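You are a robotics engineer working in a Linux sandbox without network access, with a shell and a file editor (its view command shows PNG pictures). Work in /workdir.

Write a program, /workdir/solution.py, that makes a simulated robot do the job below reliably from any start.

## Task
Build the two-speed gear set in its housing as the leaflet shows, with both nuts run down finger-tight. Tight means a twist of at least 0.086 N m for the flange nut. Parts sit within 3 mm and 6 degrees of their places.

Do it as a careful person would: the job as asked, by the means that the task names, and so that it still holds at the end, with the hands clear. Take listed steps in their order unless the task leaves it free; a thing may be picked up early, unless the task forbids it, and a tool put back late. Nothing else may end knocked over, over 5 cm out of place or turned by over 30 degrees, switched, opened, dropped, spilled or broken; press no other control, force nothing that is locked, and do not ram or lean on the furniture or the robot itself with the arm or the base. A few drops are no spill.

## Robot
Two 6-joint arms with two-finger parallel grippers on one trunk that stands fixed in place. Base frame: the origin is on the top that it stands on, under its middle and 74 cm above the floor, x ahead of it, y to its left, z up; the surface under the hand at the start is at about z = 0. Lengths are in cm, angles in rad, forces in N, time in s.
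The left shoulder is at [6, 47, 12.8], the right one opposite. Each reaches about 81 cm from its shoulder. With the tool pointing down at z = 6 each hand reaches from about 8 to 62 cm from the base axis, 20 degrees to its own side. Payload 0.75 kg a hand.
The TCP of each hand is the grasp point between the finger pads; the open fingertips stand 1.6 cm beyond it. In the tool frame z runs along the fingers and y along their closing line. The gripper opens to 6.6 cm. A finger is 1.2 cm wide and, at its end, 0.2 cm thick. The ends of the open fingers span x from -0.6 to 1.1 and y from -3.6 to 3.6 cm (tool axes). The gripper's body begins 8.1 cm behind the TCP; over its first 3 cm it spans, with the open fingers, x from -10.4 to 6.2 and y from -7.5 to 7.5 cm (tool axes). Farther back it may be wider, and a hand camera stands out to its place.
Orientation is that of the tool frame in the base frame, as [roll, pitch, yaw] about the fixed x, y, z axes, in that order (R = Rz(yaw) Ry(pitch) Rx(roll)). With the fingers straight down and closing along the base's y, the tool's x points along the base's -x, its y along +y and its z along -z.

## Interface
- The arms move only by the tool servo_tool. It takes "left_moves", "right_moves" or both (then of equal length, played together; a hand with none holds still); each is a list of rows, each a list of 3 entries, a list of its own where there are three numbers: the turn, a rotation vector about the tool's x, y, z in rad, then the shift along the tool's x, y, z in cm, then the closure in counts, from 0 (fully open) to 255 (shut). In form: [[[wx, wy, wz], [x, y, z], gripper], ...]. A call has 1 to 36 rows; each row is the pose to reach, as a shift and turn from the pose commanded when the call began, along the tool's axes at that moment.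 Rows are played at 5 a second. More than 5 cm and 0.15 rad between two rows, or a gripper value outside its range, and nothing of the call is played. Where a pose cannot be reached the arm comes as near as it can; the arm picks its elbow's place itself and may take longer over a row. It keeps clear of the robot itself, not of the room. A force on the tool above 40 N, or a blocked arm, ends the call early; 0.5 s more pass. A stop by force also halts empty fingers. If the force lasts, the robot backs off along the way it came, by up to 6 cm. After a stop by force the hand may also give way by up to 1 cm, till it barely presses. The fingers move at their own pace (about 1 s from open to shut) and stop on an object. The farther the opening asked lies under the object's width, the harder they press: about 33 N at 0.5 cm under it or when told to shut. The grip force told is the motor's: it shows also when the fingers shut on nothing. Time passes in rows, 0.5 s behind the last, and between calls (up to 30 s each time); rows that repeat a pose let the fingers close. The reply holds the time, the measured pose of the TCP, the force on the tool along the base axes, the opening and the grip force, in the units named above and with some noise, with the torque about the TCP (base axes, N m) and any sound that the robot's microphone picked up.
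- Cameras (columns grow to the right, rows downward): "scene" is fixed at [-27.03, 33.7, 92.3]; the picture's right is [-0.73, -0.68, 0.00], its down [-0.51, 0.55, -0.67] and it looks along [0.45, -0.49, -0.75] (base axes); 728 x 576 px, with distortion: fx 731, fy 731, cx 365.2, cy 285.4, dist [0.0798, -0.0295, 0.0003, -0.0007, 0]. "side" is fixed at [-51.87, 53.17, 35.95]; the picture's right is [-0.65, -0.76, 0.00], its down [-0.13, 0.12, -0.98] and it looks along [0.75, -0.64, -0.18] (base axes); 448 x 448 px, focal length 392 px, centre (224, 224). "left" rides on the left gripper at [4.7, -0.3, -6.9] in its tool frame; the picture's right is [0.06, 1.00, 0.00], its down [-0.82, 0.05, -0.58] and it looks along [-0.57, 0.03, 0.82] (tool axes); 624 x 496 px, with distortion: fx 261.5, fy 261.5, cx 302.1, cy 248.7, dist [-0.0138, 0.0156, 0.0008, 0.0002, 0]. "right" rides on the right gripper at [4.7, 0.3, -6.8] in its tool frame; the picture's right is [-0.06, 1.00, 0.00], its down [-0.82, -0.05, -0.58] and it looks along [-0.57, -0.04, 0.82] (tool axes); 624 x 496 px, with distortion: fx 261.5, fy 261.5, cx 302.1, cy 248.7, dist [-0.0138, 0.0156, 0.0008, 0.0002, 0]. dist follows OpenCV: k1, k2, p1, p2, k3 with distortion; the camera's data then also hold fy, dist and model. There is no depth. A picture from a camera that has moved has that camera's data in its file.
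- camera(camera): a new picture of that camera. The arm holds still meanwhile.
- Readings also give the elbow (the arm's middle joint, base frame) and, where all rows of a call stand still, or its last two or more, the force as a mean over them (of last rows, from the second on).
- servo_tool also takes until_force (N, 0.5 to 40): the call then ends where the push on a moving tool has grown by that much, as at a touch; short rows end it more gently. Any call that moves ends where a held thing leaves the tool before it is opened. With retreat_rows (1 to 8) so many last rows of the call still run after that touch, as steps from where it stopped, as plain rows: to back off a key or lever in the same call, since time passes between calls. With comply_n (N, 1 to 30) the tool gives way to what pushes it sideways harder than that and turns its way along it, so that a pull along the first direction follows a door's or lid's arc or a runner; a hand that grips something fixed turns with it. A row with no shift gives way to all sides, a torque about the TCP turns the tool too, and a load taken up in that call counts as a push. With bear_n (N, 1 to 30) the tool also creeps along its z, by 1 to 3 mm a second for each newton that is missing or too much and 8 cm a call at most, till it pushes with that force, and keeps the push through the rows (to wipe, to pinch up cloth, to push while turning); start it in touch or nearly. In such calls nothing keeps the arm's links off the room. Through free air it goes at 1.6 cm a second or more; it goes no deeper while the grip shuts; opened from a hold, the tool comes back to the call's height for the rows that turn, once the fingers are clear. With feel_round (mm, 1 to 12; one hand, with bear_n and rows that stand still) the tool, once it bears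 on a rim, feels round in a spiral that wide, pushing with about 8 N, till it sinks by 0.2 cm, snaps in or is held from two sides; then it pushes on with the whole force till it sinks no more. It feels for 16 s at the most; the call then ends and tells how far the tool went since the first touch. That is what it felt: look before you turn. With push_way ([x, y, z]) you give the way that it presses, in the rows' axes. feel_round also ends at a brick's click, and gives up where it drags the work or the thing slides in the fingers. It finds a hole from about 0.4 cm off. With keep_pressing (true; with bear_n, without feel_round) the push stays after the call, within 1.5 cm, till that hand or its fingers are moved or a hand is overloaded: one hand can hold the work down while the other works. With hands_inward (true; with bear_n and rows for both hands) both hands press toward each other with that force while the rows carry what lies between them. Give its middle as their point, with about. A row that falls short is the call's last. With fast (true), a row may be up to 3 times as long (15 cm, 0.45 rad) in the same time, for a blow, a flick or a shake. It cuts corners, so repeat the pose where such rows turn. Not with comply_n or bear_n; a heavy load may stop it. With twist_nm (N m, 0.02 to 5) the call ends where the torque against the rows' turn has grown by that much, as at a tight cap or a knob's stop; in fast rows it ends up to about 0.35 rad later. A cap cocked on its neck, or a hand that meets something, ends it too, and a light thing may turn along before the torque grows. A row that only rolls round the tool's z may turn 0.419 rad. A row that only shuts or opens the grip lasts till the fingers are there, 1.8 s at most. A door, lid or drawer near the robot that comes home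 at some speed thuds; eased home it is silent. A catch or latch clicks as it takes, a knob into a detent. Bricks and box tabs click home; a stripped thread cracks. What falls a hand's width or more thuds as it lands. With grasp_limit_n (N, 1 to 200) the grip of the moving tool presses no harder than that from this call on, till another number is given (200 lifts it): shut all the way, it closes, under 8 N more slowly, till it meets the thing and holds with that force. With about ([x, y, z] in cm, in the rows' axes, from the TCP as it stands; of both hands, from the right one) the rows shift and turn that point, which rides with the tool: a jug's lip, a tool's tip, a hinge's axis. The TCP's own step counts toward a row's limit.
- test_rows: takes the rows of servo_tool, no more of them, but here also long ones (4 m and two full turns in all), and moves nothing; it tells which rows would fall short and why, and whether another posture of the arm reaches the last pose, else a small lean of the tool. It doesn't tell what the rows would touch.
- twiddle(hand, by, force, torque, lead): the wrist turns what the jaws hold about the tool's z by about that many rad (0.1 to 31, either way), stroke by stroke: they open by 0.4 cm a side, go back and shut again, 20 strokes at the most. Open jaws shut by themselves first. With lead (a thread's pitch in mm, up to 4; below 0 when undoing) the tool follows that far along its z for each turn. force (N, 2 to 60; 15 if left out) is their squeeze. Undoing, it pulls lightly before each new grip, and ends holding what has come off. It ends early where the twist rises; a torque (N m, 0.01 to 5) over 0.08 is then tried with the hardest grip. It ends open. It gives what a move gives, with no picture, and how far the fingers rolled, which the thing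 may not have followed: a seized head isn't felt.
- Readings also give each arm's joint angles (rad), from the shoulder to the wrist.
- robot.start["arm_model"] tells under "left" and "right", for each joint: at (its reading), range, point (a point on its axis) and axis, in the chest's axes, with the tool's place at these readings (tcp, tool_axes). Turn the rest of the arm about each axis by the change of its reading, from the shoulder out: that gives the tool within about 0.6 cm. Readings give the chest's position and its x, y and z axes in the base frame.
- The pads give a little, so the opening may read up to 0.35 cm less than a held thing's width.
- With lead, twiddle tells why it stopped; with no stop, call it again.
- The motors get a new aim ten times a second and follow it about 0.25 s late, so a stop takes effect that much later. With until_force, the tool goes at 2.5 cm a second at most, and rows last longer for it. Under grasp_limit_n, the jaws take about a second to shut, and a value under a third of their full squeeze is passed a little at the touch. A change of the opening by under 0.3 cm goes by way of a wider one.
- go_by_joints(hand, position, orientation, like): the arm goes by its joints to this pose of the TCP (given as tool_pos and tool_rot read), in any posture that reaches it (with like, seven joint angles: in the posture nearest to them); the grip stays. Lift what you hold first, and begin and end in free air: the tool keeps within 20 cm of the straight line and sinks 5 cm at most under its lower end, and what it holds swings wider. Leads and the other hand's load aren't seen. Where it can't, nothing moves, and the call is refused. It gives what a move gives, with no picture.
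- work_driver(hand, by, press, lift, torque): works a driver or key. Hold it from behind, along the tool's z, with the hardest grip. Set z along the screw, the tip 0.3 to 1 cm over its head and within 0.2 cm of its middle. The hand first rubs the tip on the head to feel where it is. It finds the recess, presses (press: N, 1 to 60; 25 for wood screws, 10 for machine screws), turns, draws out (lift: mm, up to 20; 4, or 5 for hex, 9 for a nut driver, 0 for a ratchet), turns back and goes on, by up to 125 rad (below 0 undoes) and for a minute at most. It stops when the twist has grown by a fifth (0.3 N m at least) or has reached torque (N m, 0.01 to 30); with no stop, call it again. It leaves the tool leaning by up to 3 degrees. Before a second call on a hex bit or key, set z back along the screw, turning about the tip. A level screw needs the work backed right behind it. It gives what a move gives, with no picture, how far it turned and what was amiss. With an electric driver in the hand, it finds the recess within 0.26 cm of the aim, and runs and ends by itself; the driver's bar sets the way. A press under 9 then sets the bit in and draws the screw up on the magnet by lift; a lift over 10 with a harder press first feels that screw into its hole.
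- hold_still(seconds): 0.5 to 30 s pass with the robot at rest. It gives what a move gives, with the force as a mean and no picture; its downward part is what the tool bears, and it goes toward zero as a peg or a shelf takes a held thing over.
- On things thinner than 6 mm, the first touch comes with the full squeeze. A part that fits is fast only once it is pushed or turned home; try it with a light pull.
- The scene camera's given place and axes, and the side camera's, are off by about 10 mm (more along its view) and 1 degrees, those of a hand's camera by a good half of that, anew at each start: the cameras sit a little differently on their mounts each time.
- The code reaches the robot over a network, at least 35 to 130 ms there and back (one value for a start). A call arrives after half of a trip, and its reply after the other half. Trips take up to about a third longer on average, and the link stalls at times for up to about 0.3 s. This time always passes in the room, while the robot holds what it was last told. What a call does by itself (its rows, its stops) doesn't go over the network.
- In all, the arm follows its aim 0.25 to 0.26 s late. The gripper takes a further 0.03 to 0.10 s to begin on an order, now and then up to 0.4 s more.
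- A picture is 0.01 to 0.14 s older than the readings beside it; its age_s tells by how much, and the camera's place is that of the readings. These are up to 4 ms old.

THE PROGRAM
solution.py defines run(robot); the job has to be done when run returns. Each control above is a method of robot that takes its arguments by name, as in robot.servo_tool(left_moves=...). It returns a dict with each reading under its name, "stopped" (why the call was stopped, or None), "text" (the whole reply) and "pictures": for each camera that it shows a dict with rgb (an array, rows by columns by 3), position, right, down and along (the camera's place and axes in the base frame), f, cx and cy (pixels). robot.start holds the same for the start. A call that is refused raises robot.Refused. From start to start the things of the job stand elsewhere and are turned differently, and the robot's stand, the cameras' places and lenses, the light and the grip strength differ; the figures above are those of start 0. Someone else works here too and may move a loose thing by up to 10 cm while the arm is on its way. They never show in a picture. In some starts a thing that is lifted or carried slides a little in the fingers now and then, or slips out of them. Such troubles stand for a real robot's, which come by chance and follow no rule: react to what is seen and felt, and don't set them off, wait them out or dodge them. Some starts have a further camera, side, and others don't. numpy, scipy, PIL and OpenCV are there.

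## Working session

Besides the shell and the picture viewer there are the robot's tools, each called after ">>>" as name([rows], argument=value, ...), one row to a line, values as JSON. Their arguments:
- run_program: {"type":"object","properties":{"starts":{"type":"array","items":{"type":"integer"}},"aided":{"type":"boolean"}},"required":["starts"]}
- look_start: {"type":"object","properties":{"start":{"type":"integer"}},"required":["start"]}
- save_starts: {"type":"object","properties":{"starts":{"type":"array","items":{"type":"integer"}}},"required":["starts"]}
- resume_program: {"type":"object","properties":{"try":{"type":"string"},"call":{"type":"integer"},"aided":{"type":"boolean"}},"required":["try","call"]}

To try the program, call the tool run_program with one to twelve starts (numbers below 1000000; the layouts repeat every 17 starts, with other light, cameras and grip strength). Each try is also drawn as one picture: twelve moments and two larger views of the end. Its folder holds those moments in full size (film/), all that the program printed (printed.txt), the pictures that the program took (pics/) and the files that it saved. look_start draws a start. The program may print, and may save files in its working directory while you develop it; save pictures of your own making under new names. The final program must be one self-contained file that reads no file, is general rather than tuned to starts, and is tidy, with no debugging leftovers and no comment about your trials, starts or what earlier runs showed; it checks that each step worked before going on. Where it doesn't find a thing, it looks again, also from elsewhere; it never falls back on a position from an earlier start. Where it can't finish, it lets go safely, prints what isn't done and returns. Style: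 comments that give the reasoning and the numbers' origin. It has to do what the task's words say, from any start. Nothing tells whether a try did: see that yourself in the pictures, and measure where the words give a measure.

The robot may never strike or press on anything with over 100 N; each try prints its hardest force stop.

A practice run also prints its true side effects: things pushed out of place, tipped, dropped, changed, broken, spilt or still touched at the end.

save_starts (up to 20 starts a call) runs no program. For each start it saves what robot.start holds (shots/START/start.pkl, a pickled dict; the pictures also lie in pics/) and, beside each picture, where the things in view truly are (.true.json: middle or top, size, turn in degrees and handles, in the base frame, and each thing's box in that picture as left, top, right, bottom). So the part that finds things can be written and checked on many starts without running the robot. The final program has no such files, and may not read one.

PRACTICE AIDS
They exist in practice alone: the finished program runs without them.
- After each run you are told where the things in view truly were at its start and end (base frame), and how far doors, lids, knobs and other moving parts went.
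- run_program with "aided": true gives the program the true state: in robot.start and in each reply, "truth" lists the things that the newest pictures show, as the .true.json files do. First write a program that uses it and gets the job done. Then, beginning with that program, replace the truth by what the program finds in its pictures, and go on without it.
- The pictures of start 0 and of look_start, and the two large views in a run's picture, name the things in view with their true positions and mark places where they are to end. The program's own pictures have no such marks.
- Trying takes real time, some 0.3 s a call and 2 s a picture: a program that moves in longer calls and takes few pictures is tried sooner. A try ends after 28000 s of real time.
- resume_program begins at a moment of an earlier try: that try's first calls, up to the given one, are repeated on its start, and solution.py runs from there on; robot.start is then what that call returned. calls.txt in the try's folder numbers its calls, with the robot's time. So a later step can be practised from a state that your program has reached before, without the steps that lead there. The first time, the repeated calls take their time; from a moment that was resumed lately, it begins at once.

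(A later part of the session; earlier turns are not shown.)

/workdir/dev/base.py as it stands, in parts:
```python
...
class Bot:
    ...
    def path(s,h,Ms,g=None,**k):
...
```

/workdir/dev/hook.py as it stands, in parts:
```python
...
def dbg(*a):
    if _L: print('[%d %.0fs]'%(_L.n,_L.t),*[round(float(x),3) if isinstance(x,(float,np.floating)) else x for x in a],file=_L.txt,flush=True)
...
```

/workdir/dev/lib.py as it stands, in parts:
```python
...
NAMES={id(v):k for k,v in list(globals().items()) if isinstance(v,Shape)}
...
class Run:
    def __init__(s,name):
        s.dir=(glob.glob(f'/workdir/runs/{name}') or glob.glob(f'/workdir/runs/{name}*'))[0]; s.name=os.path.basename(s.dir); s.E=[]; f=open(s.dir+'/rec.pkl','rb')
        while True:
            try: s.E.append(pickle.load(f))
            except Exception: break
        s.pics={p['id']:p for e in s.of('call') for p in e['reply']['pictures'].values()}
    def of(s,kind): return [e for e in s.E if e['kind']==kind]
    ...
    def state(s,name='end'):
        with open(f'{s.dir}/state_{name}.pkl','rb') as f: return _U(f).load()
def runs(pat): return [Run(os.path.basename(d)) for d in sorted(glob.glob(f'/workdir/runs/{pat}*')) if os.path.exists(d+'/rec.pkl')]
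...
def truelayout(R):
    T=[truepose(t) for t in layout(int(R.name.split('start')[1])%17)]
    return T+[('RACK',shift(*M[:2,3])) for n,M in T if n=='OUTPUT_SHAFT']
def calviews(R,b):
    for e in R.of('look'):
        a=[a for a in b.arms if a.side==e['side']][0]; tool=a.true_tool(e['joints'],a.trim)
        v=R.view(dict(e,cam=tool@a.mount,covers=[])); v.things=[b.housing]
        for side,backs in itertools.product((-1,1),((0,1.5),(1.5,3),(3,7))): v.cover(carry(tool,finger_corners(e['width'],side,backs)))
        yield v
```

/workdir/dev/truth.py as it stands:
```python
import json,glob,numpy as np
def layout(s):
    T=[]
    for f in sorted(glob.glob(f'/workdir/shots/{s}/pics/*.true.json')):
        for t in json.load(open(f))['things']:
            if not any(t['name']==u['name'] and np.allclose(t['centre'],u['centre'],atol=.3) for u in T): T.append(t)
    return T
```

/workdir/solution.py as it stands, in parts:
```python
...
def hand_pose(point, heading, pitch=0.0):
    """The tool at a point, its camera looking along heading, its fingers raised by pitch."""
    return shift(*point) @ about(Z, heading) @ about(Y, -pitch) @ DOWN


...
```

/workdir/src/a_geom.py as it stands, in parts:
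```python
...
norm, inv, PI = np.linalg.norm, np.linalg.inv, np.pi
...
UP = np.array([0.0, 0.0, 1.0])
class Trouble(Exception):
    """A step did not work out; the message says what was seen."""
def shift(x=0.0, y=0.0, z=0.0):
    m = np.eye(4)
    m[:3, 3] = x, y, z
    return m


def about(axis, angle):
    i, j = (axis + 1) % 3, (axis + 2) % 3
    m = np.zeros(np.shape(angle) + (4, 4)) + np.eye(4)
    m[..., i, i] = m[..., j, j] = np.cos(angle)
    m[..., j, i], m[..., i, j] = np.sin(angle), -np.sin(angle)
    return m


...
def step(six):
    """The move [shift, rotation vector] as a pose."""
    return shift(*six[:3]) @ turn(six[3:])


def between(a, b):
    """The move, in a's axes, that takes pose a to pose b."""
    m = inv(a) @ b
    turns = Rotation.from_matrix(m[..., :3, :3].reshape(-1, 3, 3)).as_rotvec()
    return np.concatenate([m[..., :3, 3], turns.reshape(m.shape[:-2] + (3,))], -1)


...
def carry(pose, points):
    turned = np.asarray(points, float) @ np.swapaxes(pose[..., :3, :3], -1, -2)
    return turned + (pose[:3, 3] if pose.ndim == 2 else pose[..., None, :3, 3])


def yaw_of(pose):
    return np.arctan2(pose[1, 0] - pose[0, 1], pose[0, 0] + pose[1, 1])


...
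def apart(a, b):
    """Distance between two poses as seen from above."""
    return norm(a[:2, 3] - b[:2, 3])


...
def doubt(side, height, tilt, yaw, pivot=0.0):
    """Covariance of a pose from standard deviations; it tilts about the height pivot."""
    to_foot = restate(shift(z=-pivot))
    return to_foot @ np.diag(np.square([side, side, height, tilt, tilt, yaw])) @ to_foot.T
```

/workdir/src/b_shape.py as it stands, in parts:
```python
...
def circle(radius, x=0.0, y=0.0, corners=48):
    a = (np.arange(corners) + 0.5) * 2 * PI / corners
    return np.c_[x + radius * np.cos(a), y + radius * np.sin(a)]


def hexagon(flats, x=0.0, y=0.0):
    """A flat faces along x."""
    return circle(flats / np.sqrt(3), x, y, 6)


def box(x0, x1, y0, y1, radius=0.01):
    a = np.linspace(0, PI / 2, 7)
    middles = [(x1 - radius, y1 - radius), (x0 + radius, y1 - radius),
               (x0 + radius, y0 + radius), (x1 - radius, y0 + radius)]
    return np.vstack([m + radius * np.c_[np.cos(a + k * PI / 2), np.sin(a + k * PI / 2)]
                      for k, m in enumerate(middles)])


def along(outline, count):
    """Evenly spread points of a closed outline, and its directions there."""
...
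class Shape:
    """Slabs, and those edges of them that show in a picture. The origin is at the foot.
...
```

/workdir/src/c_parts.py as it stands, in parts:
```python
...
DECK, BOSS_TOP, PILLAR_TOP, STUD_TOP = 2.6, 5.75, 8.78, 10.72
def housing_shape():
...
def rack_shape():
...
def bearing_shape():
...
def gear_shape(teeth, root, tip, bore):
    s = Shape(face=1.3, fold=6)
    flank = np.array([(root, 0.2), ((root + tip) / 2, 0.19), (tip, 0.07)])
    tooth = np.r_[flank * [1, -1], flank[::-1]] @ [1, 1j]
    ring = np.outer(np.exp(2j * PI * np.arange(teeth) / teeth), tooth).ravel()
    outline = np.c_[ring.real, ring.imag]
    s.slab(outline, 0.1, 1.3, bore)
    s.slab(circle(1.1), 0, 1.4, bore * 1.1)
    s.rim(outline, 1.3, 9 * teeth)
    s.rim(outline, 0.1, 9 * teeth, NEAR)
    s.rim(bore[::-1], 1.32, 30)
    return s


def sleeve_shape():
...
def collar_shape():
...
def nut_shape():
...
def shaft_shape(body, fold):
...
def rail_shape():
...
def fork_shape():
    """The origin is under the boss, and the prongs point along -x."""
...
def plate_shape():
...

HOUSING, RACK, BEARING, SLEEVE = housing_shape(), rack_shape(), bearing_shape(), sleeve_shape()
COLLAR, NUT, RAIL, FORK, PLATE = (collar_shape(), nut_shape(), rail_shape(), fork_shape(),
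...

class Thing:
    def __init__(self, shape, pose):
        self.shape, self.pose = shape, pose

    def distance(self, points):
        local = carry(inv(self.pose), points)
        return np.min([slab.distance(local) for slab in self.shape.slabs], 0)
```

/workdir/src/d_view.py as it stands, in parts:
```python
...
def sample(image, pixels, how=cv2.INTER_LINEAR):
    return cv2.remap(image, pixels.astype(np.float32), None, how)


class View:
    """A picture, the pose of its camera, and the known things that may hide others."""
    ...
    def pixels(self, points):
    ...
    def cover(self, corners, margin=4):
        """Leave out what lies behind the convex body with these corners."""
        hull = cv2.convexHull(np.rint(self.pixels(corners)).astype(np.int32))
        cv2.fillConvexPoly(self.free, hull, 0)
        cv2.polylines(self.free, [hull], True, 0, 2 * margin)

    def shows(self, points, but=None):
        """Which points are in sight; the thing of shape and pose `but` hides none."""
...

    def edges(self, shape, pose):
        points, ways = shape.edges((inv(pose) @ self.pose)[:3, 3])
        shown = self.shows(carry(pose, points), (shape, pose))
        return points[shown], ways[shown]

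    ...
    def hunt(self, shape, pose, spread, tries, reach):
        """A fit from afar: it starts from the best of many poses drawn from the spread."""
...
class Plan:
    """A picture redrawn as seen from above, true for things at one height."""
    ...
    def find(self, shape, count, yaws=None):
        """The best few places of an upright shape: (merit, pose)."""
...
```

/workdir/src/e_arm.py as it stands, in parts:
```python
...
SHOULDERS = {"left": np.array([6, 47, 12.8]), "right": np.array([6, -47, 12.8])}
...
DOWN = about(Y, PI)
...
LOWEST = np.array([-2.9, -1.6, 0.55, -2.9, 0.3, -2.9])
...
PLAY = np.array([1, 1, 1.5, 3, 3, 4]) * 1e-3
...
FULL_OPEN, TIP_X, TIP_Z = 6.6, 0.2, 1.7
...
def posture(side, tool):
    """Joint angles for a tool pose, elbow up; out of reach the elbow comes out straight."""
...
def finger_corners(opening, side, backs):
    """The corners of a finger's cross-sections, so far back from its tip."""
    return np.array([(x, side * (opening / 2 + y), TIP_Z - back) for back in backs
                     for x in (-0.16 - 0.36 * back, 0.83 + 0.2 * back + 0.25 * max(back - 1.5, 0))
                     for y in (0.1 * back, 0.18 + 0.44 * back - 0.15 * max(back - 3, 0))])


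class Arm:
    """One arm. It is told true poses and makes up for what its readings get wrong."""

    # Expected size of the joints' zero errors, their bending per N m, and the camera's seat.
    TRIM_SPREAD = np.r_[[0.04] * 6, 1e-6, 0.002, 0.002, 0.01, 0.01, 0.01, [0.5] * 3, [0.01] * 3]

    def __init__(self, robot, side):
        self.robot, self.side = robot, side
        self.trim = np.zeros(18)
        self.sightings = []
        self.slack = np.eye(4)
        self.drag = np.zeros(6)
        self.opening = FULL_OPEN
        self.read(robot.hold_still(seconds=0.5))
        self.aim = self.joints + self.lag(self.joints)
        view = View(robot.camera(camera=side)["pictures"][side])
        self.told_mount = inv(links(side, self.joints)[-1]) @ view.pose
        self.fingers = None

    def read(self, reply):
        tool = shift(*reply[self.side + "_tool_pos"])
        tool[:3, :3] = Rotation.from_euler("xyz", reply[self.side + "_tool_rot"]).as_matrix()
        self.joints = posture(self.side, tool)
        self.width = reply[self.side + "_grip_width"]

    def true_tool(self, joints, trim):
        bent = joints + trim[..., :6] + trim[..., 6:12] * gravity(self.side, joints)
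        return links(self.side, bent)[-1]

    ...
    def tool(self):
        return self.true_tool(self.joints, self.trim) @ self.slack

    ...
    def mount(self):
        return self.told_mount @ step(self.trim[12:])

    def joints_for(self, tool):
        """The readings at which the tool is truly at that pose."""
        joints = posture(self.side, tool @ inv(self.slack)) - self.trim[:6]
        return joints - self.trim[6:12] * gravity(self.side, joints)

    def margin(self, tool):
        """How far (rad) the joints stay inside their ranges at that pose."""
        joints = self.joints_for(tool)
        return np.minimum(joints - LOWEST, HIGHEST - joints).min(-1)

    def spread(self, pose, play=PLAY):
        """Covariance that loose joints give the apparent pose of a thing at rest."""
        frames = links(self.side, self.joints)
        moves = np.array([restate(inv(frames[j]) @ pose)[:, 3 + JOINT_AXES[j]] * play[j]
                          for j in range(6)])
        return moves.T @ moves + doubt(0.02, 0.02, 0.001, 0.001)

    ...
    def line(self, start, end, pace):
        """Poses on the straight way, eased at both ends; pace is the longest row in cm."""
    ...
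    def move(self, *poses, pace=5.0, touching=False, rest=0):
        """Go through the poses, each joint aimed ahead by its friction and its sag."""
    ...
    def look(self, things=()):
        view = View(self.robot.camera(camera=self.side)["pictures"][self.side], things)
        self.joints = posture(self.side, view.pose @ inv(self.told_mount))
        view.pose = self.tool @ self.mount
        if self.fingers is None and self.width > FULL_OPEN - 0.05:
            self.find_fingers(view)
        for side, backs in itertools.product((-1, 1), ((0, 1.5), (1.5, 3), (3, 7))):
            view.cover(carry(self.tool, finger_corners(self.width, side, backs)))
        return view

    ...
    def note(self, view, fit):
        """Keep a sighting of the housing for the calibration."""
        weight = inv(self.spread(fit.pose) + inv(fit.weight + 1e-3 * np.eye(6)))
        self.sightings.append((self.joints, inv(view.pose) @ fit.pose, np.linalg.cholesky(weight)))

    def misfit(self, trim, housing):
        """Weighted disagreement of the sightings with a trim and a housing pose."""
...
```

View /workdir/v/a.png

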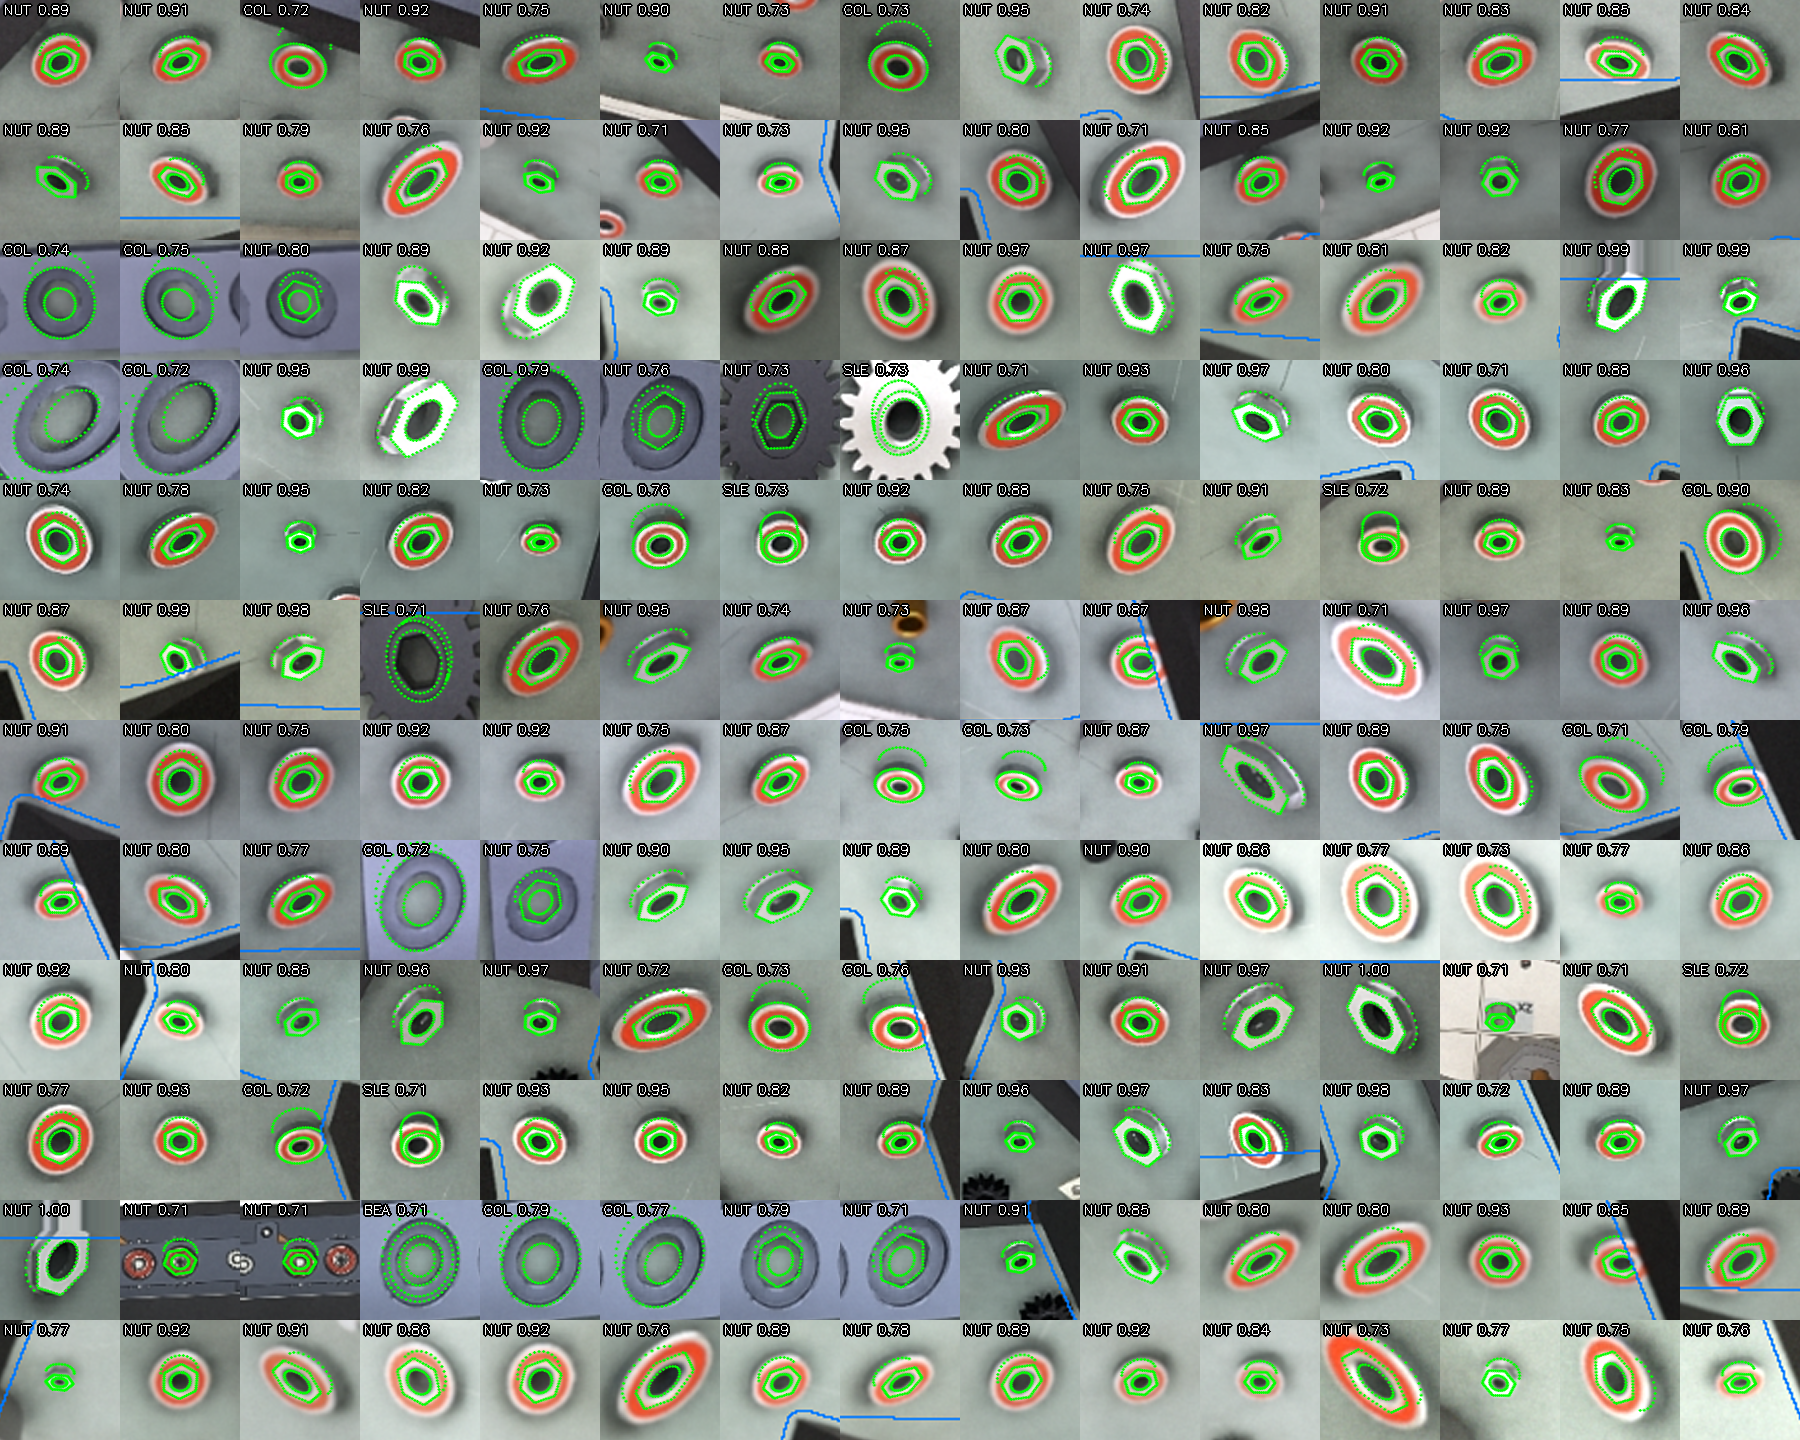

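```bash
cd /workdir && python - <<'E'
p='src/c_parts.py'; s=open(p).read()
i=s.index('HOUSING, RACK, BEARING, SLEEVE =')
s=s[:i]+'''def post_shape(*steps):
    s = Shape()
    for radius, height in steps:
        s.slab(circle(radius), 0, height)
    return s


def kind(shape, name, colour, patch, width=0.0, grip_height=0.0, grips=24, first_grip=0.0):
    """Add what tells a part from the others, and how it is held.

    patch: points of its face that have its colour. The fingertips take it at grip_height,
    where it is that wide, from one of so many evenly spread headings.
    """
    shape.name, shape.colour, shape.patch = name, colour, np.insert(patch, 2, shape.face, 1)
    shape.width, shape.grip_height = width, grip_height
    shape.headings = first_grip + np.arange(grips) * 2 * PI / grips
    return shape


SMALL, LARGE = (12, 1.26, 1.88), (18, 2.08, 2.71)
HOUSING = housing_shape()
RACK = kind(rack_shape(), "shaft rack", "bright", box(-1.4, 1.4, -6.3, 6.3, 1.3))
BEARING = kind(bearing_shape(), "ball bearing", "red", circle(1.14), 3.2, 0.4)
INPUT_SHAFT = kind(shaft_shape(hexagon(1.36), 6), "input shaft", "dark", circle(0.2), 1.16, 6.5)
OUTPUT_SHAFT = kind(shaft_shape(circle(0.685), 0), "output shaft", "bright", circle(0.2), 1.16, 6.5)
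SMALL_DRIVE = kind(gear_shape(*SMALL, hexagon(1.42)), "small drive gear", "dark",
                   circle(1.05), 3.7, 0.4, 12, PI / 12)
SMALL_DRIVEN = kind(gear_shape(*SMALL, circle(0.72)), "small driven gear", "bright",
                    circle(1.05), 3.7, 0.4, 12, PI / 12)
LARGE_DRIVE = kind(gear_shape(*LARGE, hexagon(1.42)), "large drive gear", "dark",
                   circle(1.6), 5.4, 0.4, 18)
LARGE_DRIVEN = kind(gear_shape(*LARGE, circle(0.72)), "large driven gear", "bright",
                    circle(1.6), 5.4, 0.4, 18)
SLEEVE = kind(sleeve_shape(), "spacer sleeve", "bronze", circle(0.97), 2.2, 0.9)
COLLAR = kind(collar_shape(), "shift collar", "bright", circle(1.15), 3.2, 1.2)
FORK = kind(fork_shape(), "shift fork", "bronze", box(-3.2, -1.5, -0.4, 0.4, 0.3), 1.98, 0.9, 2)
RAIL = kind(rail_shape(), "shift rail", "bright", circle(0.15), 0.78, 5.6)
PLATE = kind(plate_shape(), "bearing plate", "dark", box(-6, 6, -1.95, 1.95, 1.9), 4.6, 0.3, 2)
NUT = kind(nut_shape(), "flange nut", "bright", circle(0.72), 1.745, 0.35, 6, PI / 6)
# The robot's own camera post and the feet of its arms, with some room to spare.
POST, ARM_FOOT = post_shape((5.5, 8), (4, 90)), post_shape((10, 2), (7, 17))


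'''+s[s.index('class Thing'):]
s=s.replace("s = Shape(face=1.3, fold=6)","s = Shape(face=1.3, fold=np.gcd(teeth, 6 if len(bore) == 6 else 0))")
open(p,'w').write(s)

p='src/d_view.py'; s=open(p).read()
s=s.replace('''    def edges(self, shape, pose):''','''    def tint(self, points, but=None):
        """Median colour at those points in sight, as logarithms: green, red and blue over green."""
        points = points[self.shows(points, but)]
        if not len(points):
            return np.full(3, np.nan)
        red, green, blue = np.log(sample(self.image, self.pixels(points)[None])[0] + 3).T
        return np.median([green, red - green, blue - green], 1)

    def edges(self, shape, pose):''')
open(p,'w').write(s)

p='src/e_arm.py'; s=open(p).read()
s=s.replace('''class Arm:''','''def hand_points(opening):
    """Points on the hand's surface: fingers, body, camera and the camera's bracket."""
    sections = np.vstack([finger_corners(opening, side, np.arange(0, 7.1, 0.7))
                          for side in (-1, 1)]).reshape(-1, 2, 2, 3)
    points = [np.linspace(sections[:, 0], sections[:, 1], 4).reshape(-1, 3)]
    for x0, x1, y, z in (-2.5, 2.5, 7.5, -7.3), (3, 6.5, 1.5, -6.3), (-10.5, -4, 2.5, -9.3):
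        points.append(list(itertools.product(np.linspace(x0, x1, 4), np.linspace(-y, y, int(y) + 2),
                                             (z, z - 4))))
    return np.vstack(points)


class Arm:''')
s=s.replace('''        self.fingers = None

''','''        self.fingers = self.view = self.table_tint = None
        self.held = self.hold = None

''')
s=s.replace('''        self.joints = posture(self.side, view.pose @ inv(self.told_mount))
''','''        self.joints = posture(self.side, view.pose @ inv(self.told_mount))
        self.slack = np.eye(4)
''')
s=s.replace('''    def spread(self, pose, play=PLAY):''','''    def leaned(self, tool, pivot):
        """That pose, its fingers raised away from the shoulder if it is out of reach."""
        outward = pivot - SHOULDERS[self.side]
        facing = shift(*pivot) @ about(Z, np.arctan2(outward[1], outward[0]))
        poses = facing @ about(Y, -np.arange(0, 1.0, 0.03)) @ inv(facing) @ tool
        return poses[np.argmax(self.joints_for(poses)[:, 2] > LOWEST[2])]

    def spread(self, pose, play=PLAY):''')
open(p,'w').write(s)
E
cat > src/f_bench.py <<'E'
# ---------------------------------------------------------------------------
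# The bench: where things are, and how a hand gets about between them
# ---------------------------------------------------------------------------

ON_TABLE = {PLATE: 1, RACK: 1, FORK: 1, LARGE_DRIVE: 1, LARGE_DRIVEN: 1, SMALL_DRIVE: 1,
            SMALL_DRIVEN: 1, BEARING: 4, SLEEVE: 1, COLLAR: 1, NUT: 2}
# As far as the two hands reach.
TABLE = np.array(list(itertools.product(range(2, 63, 4), range(-54, 55, 4), [1.0])))


def hand_pose(point, heading, pitch=0.0):
    """The tool at a point, its camera looking along heading, its fingers raised by pitch."""
    return shift(*point) @ about(Z, heading) @ about(Y, -pitch) @ DOWN


def ring(pose, radius):
    return carry(pose, np.insert(circle(radius), 2, 0, 1))


def colour_of(view, shape, pose):
    """A part's colour, judged against the table round it so that the light cancels."""
    light, red, blue = (view.tint(carry(pose, shape.patch), (shape, pose))
                        - view.tint(ring(pose, shape.radius + 1.2)))
    if max(red, -blue) > 0.22:
        return "red" if red > -blue else "bronze"
    # Black and grey parts stay bluish even where they glare.
    return "bright" if light - 3 * blue > -0.35 else "dark"


class Bench:
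    def __init__(self, robot):
        self.robot = robot
        self.arms = [Arm(robot, side) for side in SHOULDERS]
        self.housing = Thing(HOUSING, np.eye(4))
        self.posts = [Thing(POST, np.eye(4))] + [Thing(ARM_FOOT, shift(*at[:2]))
                                                 for at in SHOULDERS.values()]
        self.loose, self.built = [], []

    @property
    def things(self):
        return [self.housing] + self.built + self.loose

    # -- getting about --

    def room(self, points, but=None):
        """The least distance of each set of points from everything known."""
        nearest = np.full(points.shape[:-2], 5.0)
        for thing in self.things + self.posts:
            reach = norm(points[..., :2] - thing.pose[:2, 3], axis=-1).min()
            if thing is not but and reach < thing.shape.radius + 5:
                nearest = np.minimum(nearest, thing.distance(points).min(-1))
        return nearest

    def travel(self, arm, goal, rest=1):
        """Up, across and down, high enough for the hand and its load to pass everything."""
        for other in self.arms:
            if other is not arm and abs(other.tool[1, 3]) < 40:
                self.fly(other, self.parking(other))
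        self.fly(arm, goal, rest)

    def parking(self, arm):
        x, y, _ = SHOULDERS[arm.side]
        return hand_pose((x + 22, 0.92 * y, 18), 0.0)

    def fly(self, arm, goal, rest=0):
        arm.slack = np.eye(4)
        points, pivot = hand_points(max(arm.width, arm.opening)), [0, 0, TIP_Z]
        if arm.held:
            load = [np.insert(slab.outline[::2], 2, 0, 1) for slab in arm.held.shape.slabs]
            points, pivot = np.vstack([points, carry(arm.hold, np.vstack(load))]), arm.hold[:3, 3]
        start = arm.tool
        # Round the camera post, the way leads through the middle of the arm's own side.
        halfway = arm.line(start, goal, 5.0)
        aside = halfway[len(halfway) // 2].copy()
        aside[:2, 3] = 26, SHOULDERS[arm.side][1] / 2
        ways = []
        for stops, height in itertools.product(([start, goal], [start, aside, goal]), range(4, 20, 2)):
            tops = [shift(z=max(height - carry(pose, pivot)[2], 0)) @ pose for pose in stops]
            tops = [arm.leaned(pose, carry(pose, pivot)) for pose in tops]
            across = [pose for a, b in zip(tops, tops[1:]) for pose in arm.line(a, b, 1.5)]
            ways.append((self.room(carry(np.array(across), points)).min(), tops))
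            if ways[-1][0] > 1.4:
                break
        room, tops = max(ways, key=lambda way: way[0])
        dbg("fly", arm.side, goal[:3, 3], "room", room, "z", tops[0][2, 3], len(tops))
        stops = [a for a, b in zip(tops + [goal], [start] + tops) if not np.allclose(a, b)]
        if stops and not arm.move(*stops, rest=rest):
            raise Trouble(f"the {arm.side} arm was stopped on its way")

    def viewpoint(self, arm, point, distance, spin=0.0, lean=0.0, pitch=0.0):
        """A pose from which the point shows beyond the fingertips, 7 degrees off the tool's z."""
        outward = point - SHOULDERS[arm.side]
        pose = (shift(*point) @ about(Z, np.arctan2(outward[1], outward[0])) @ about(Y, -lean)
                @ hand_pose((0, 0, 0), spin, pitch)
                @ shift(0.13 * distance - arm.mount[0, 3], 0, -distance - arm.mount[2, 3]))
        return arm.leaned(pose, point)

    # -- the housing, and the arms' errors measured against it --

    def spot_housing(self):
        view = View(self.robot.camera(camera="scene")["pictures"]["scene"])
        places = Plan(view, (30, 0), 36, HOUSING.face, 0.25).find(HOUSING, 3)
        fits = [view.fit(HOUSING, pose @ about(Z, yaw), doubt(1, 1, 0.02, 0.05), (6, 4, 3, 2, 1.5))
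                for _, pose in places for yaw in (0, PI)]
        best = max(fits, key=lambda fit: fit.share)
        self.housing.pose = shift(*best.pose[:2, 3]) @ about(Z, yaw_of(best.pose))

    def solve(self, arms, housing_doubt=1e-4):
        """Fit the arms' trims, and the housing's place, to all sightings."""
        def housing(v):
            return self.housing.pose @ step([v[0], v[1], 0, 0, 0, v[2] / 50])

        def errors(v):
            trims = zip(arms, v[3:].reshape(len(arms), -1))
            return np.concatenate([arm.misfit(trim, housing(v)) for arm, trim in trims]
                                  + [v[:3] / housing_doubt])

        now = np.concatenate([np.zeros(3)] + [arm.trim for arm in arms])
        best = least_squares(errors, now, method="lm", ftol=1e-4).x
        self.housing.pose = housing(best)
        for arm, trim in zip(arms, best[3:].reshape(len(arms), -1)):
            arm.trim = trim

    def calibrate(self):
        """Each hand looks at the housing in five postures; the pictures serve the search too."""
        for arm in self.arms:
            arm.move(self.parking(arm))
        self.spot_housing()
        taken = []
        for arm in self.arms:
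            for way in (30, 0, 0.5), (25, 1.3, 0.1, 0.3), (23, 2.5, 0.3), (22, 0.3), (25, -1.3, 0.1, 0.3):
                self.travel(arm, self.viewpoint(arm, carry(self.housing.pose, DECK * UP), *way), 2)
                view = arm.look([self.housing])
                taken.append((arm, arm.joints, view))
                spread = arm.spread(self.housing.pose, np.full(6, 0.025)) + doubt(1, 1, 0.01, 0.02)
                view.things = []
                fit = view.hunt(HOUSING, self.housing.pose, spread / (1 + len(arm.sightings)) ** 2, 40, 40)
                if fit.share > 0.7:
                    arm.note(view, fit)
                    self.solve(self.arms, 1.5)
        for arm, joints, view in taken:
            view.pose, view.things = arm.true_tool(joints, arm.trim) @ arm.mount, self.things
            arm.view = view
        for arm in self.arms:
            around = carry(self.housing.pose, np.insert(along(box(-15, 15, -9, 9), 80)[0], 2, 0, 1))
            arm.table_tint = np.nanmedian([view.tint(around) for a, _, view in taken if a is arm], 0)
        for arm, _, view in taken:
            self.scan(arm, view)

    def sight(self, arm, learn=False):
        """A picture near the housing; the housing in it tells where the hand truly is."""
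        view = arm.look(self.things)
        fingers_only = view.free.copy()
        if arm.held:
            for slab in arm.held.shape.slabs:
                corners = [np.insert(slab.outline, 2, z, 1) for z in (slab.low[2], slab.high[2])]
                view.cover(carry(arm.tool @ arm.hold, np.vstack(corners)))
        fit = view.fit(HOUSING, self.housing.pose, arm.spread(self.housing.pose))
        if fit.share < 0.6:
            fit = view.hunt(HOUSING, self.housing.pose, 9 * arm.spread(self.housing.pose), 4, 16)
        view.free = fingers_only
        dbg("  sight", fit.share, fit.count, between(arm.tool, self.housing.pose @ inv(fit.pose) @ arm.tool) * [10, 10, 10, 1e3, 1e3, 1e3])
        if fit.share >= 0.6:
            if learn:
                arm.note(view, fit)
                self.solve([arm])
            view.pose = self.housing.pose @ inv(fit.pose) @ view.pose
            arm.slack = inv(arm.tool) @ view.pose @ inv(arm.mount)
        return view

    # -- finding parts --

    def missing(self):
        known = [thing.shape for thing in self.things + [arm.held for arm in self.arms] if thing]
        return [shape for shape, count in ON_TABLE.items() if known.count(shape) < count]

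    def candidates(self, arm, view, shape, plan):
        """Places in a plan that have the shape's edges and colour, and bare table all round."""
        for merit, pose in plan.find(shape, 8 if shape.radius < 3 else 2):
            if merit < 0.25 or norm(view.pose[:3, 3] - pose[:3, 3]) > 45:
                continue
            _, red, blue = view.tint(ring(pose, shape.radius + 0.25)) - arm.table_tint
            bare = shape.radius > 3 or abs(red + blue) < 0.06 and abs(red - blue) < 0.16
            if bare and colour_of(view, shape, pose) == shape.colour:
                fit = view.fit(shape, pose, doubt(0.5, 0.2, 0.01, 0.2), (4, 3, 2, 1.5))
                whole = len(shape.edges((inv(fit.pose) @ view.pose)[:3, 3])[0])
                if fit.count > 0.6 * whole and fit.share > (0.62 if shape.radius > 1.7 else 0.72):
                    yield fit

    def scan(self, arm, view):
        """Enter the missing things that a picture shows on the table."""
        ray = view.pose[:3, :3] @ [0, -0.35, 1]
        middle, plans = view.pose[:3, 3] - ray * view.pose[2, 3] / ray[2], {}
        for shape in self.missing():
            key = shape.face, 0.125 if shape.radius < 3 else 0.25
            if key not in plans:
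                plans[key] = Plan(view, middle, 25, *key)
            for fit in self.candidates(arm, view, shape, plans[key]):
                if shape in self.missing() and self.room(fit.pose[None, :3, 3]) > 0.5:
                    dbg("found", shape.name, fit.pose[:3, 3], fit.share)
                    self.loose.append(Thing(shape, fit.pose))

    def search(self, shapes, near=(28, 0), spread=60):
        """Look over the table, first round the likeliest place, till the shapes are found."""
        likely = np.exp(-norm(TABLE[:, :2] - near, axis=1) / spread)
        lookouts = []
        for arm, x, y, heading in itertools.product(self.arms, (16, 27, 38), (0.3, 0.6, 0.9),
                                                    (0, -1.5, 1.5, 3.1)):
            pose = hand_pose((x, y * SHOULDERS[arm.side][1], 23), heading, 0.25)
            if arm.margin(pose) > 0 and self.room(carry(pose, hand_points(FULL_OPEN))) > 2:
                arm.view.pose = pose @ arm.mount
                covered = norm(TABLE - arm.view.pose[:3, 3], axis=1) < 42
                for corner in itertools.product((-2, 2), (-2, 2), [0]):
                    covered &= arm.view.shows(TABLE + corner)
                lookouts.append((arm, pose, covered))

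        def worth(lookout):
            arm, pose, covered = lookout
            return likely @ covered / (4 + abs(arm.joints_for(pose) - arm.joints).max())

        for _ in range(24):
            if not set(shapes) & set(self.missing()):
                return
            lookouts.sort(key=worth)
            arm, pose, covered = lookouts.pop()
            likely[covered] *= 0.15
            arm.opening = FULL_OPEN
            self.travel(arm, pose)
            self.scan(arm, arm.look(self.things))
        names = [shape.name for shape in self.missing() if shape in shapes]
        if names:
            raise Trouble("not found: " + ", ".join(names))


E
cat > t.py <<'E'
import sys; sys.path.insert(0,'/workdir/dev')
from lib import *
from multiprocessing import Pool
cv2.setNumThreads(1)
def one(name):
    R=Run(name); b=R.state(); T=truelayout(R); b.loose=[];b.built=[];b.posts=[]; t=time.time()
    V=list(calviews(R,b)); A={a.side:a for a in b.arms}
    for a in b.arms:
        a.held=None; around=carry(b.housing.pose,np.insert(along(box(-15,15,-9,9),80)[0],2,0,1))
        a.table_tint=np.nanmedian([v.tint(around) for v in V if a.side in v.id][:5],0)
    out=[name]; hits={}; bad=[]
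    for v in V:
        b.loose=[]; b.scan(A[v.id.split('_')[1]],v)
        for th in b.loose:
            n=NAMES[id(th.shape)]; d=[apart(M,th.pose)+100*(q!=n) for q,M in T]; i=int(np.argmin(d))
            if d[i]<1.3: hits[i]=hits.get(i,0)+1
            else: bad.append((n,th.pose[:2,3].round().tolist()))
    return name,' '.join('%s:%d'%(q[:3]+q[-1],hits.get(i,0)) for i,(q,M) in enumerate(T) if 'SHAFT' not in q and q!='RAIL'),bad,round(time.time()-t)
for o in Pool(2).map(one,[R.name for R in runs('009')+runs('010')]): print(*o)
E
OMP_NUM_THREADS=1 python t.py
```

```text
Traceback (most recent call last):
  File "/workdir/t.py", line 2, in <module>
    from lib import *
  File "/workdir/dev/lib.py", line 23, in <module>
    exec(open('/workdir/dev/hook.py').read()); np.set_printoptions(precision=3,suppress=True,linewidth=190)
    ~~~~^^^^^^^^^^^^^^^^^^^^^^^^^^^^^^^^^^^^^
  File "<string>", line 57, in <module>
NameError: name 'run' is not defined
```

```bash
cd /workdir && echo "def run(robot): pass" > src/g_job.py && OMP_NUM_THREADS=1 python t.py
```

```text
009_start0 BEAG:6 BEAG:10 BEAG:8 BEAG:8 SMAE:2 LARN:6 LARE:2 SMAN:6 SLEE:2 COLR:10 FORK:3 PLAE:2 NUTT:5 RACK:5 [('NUT', [48.0, -11.0]), ('NUT', [49.0, -11.0]), ('NUT', [49.0, -11.0]), ('NUT', [48.0, -11.0]), ('RACK', [56.0, -18.0]), ('NUT', [48.0, -11.0]), ('NUT', [48.0, -11.0]), ('RACK', [56.0, -18.0]), ('NUT', [48.0, -11.0]), ('NUT', [48.0, -11.0])] 53
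009_start1 BEAG:5 BEAG:1 BEAG:4 BEAG:1 SMAE:5 LARN:6 LARE:4 SMAN:8 SLEE:4 COLR:4 FORK:2 PLAE:10 NUTT:4 RACK:6 [('NUT', [13.0, 3.0]), ('NUT', [12.0, 3.0]), ('NUT', [12.0, 4.0]), ('NUT', [13.0, 3.0]), ('NUT', [12.0, 4.0]), ('NUT', [12.0, 3.0]), ('NUT', [12.0, 4.0]), ('NUT', [12.0, 4.0]), ('RACK', [64.0, -6.0])] 52
010_start12 BEAG:6 BEAG:9 BEAG:2 BEAG:3 SMAE:7 LARN:2 LARE:3 SMAN:11 SLEE:8 COLR:6 FORK:2 PLAE:1 NUTT:9 RACK:6 [('NUT', [16.0, 12.0]), ('NUT', [16.0, 12.0]), ('NUT', [16.0, 12.0]), ('NUT', [16.0, 12.0]), ('NUT', [16.0, 12.0]), ('NUT', [16.0, 12.0]), ('NUT', [16.0, 12.0]), ('RACK', [51.0, -11.0])] 49
010_start13 BEAG:8 BEAG:2 BEAG:6 BEAG:10 SMAE:1 LARN:7 LARE:3 SMAN:4 SLEE:8 COLR:3 FORK:2 PLAE:3 NUTT:6 RACK:6 [('NUT', [47.0, 16.0]), ('NUT', [47.0, 16.0]), ('NUT', [47.0, 16.0]), ('NUT', [47.0, 16.0]), ('NUT', [47.0, 15.0]), ('NUT', [47.0, 16.0])] 49
010_start14 BEAG:4 BEAG:3 BEAG:1 BEAG:3 SMAE:6 LARN:4 LARE:8 SMAN:1 SLEE:7 COLR:2 FORK:8 PLAE:1 NUTT:6 RACK:4 [('NUT', [49.0, 4.0]), ('RACK', [54.0, -20.0]), ('NUT', [49.0, 4.0]), ('NUT', [49.0, 4.0]), ('RACK', [54.0, -19.0]), ('NUT', [49.0, 4.0]), ('NUT', [49.0, 4.0])] 50
010_start2 BEAG:7 BEAG:4 BEAG:3 BEAG:1 SMAE:7 LARN:3 LARE:7 SMAN:4 SLEE:8 COLR:3 FORK:2 PLAE:6 NUTT:7 RACK:4 [('NUT', [36.0, -3.0]), ('RACK', [48.0, -15.0]), ('NUT', [36.0, -2.0]), ('NUT', [36.0, -3.0]), ('NUT', [19.0, 18.0]), ('NUT', [36.0, -2.0]), ('NUT', [36.0, -3.0]), ('NUT', [36.0, -2.0]), ('NUT', [36.0, -2.0]), ('NUT', [36.0, -2.0]), ('RACK', [48.0, -15.0]), ('NUT', [36.0, -2.0]), ('NUT', [36.0, -2.0]), ('NUT', [36.0, -2.0])] 49
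010_start4 BEAG:4 BEAG:7 BEAG:3 BEAG:6 SMAE:3 LARN:3 LARE:1 SMAN:3 SLEE:1 COLR:9 FORK:4 PLAE:6 NUTT:7 RACK:5 [('NUT', [9.0, -3.0]), ('NUT', [9.0, -3.0]), ('NUT', [10.0, -3.0]), ('NUT', [9.0, -3.0])] 48
010_start8 BEAG:3 BEAG:7 BEAG:2 BEAG:8 SMAE:3 LARN:9 LARE:4 SMAN:3 SLEE:3 COLR:2 FORK:2 PLAE:6 NUTT:0 RACK:5 [('NUT', [15.0, -15.0]), ('NUT', [15.0, -15.0]), ('NUT', [14.0, -15.0]), ('NUT', [15.0, -15.0]), ('NUT', [15.0, -15.0]), ('NUT', [15.0, -15.0])] 48
```

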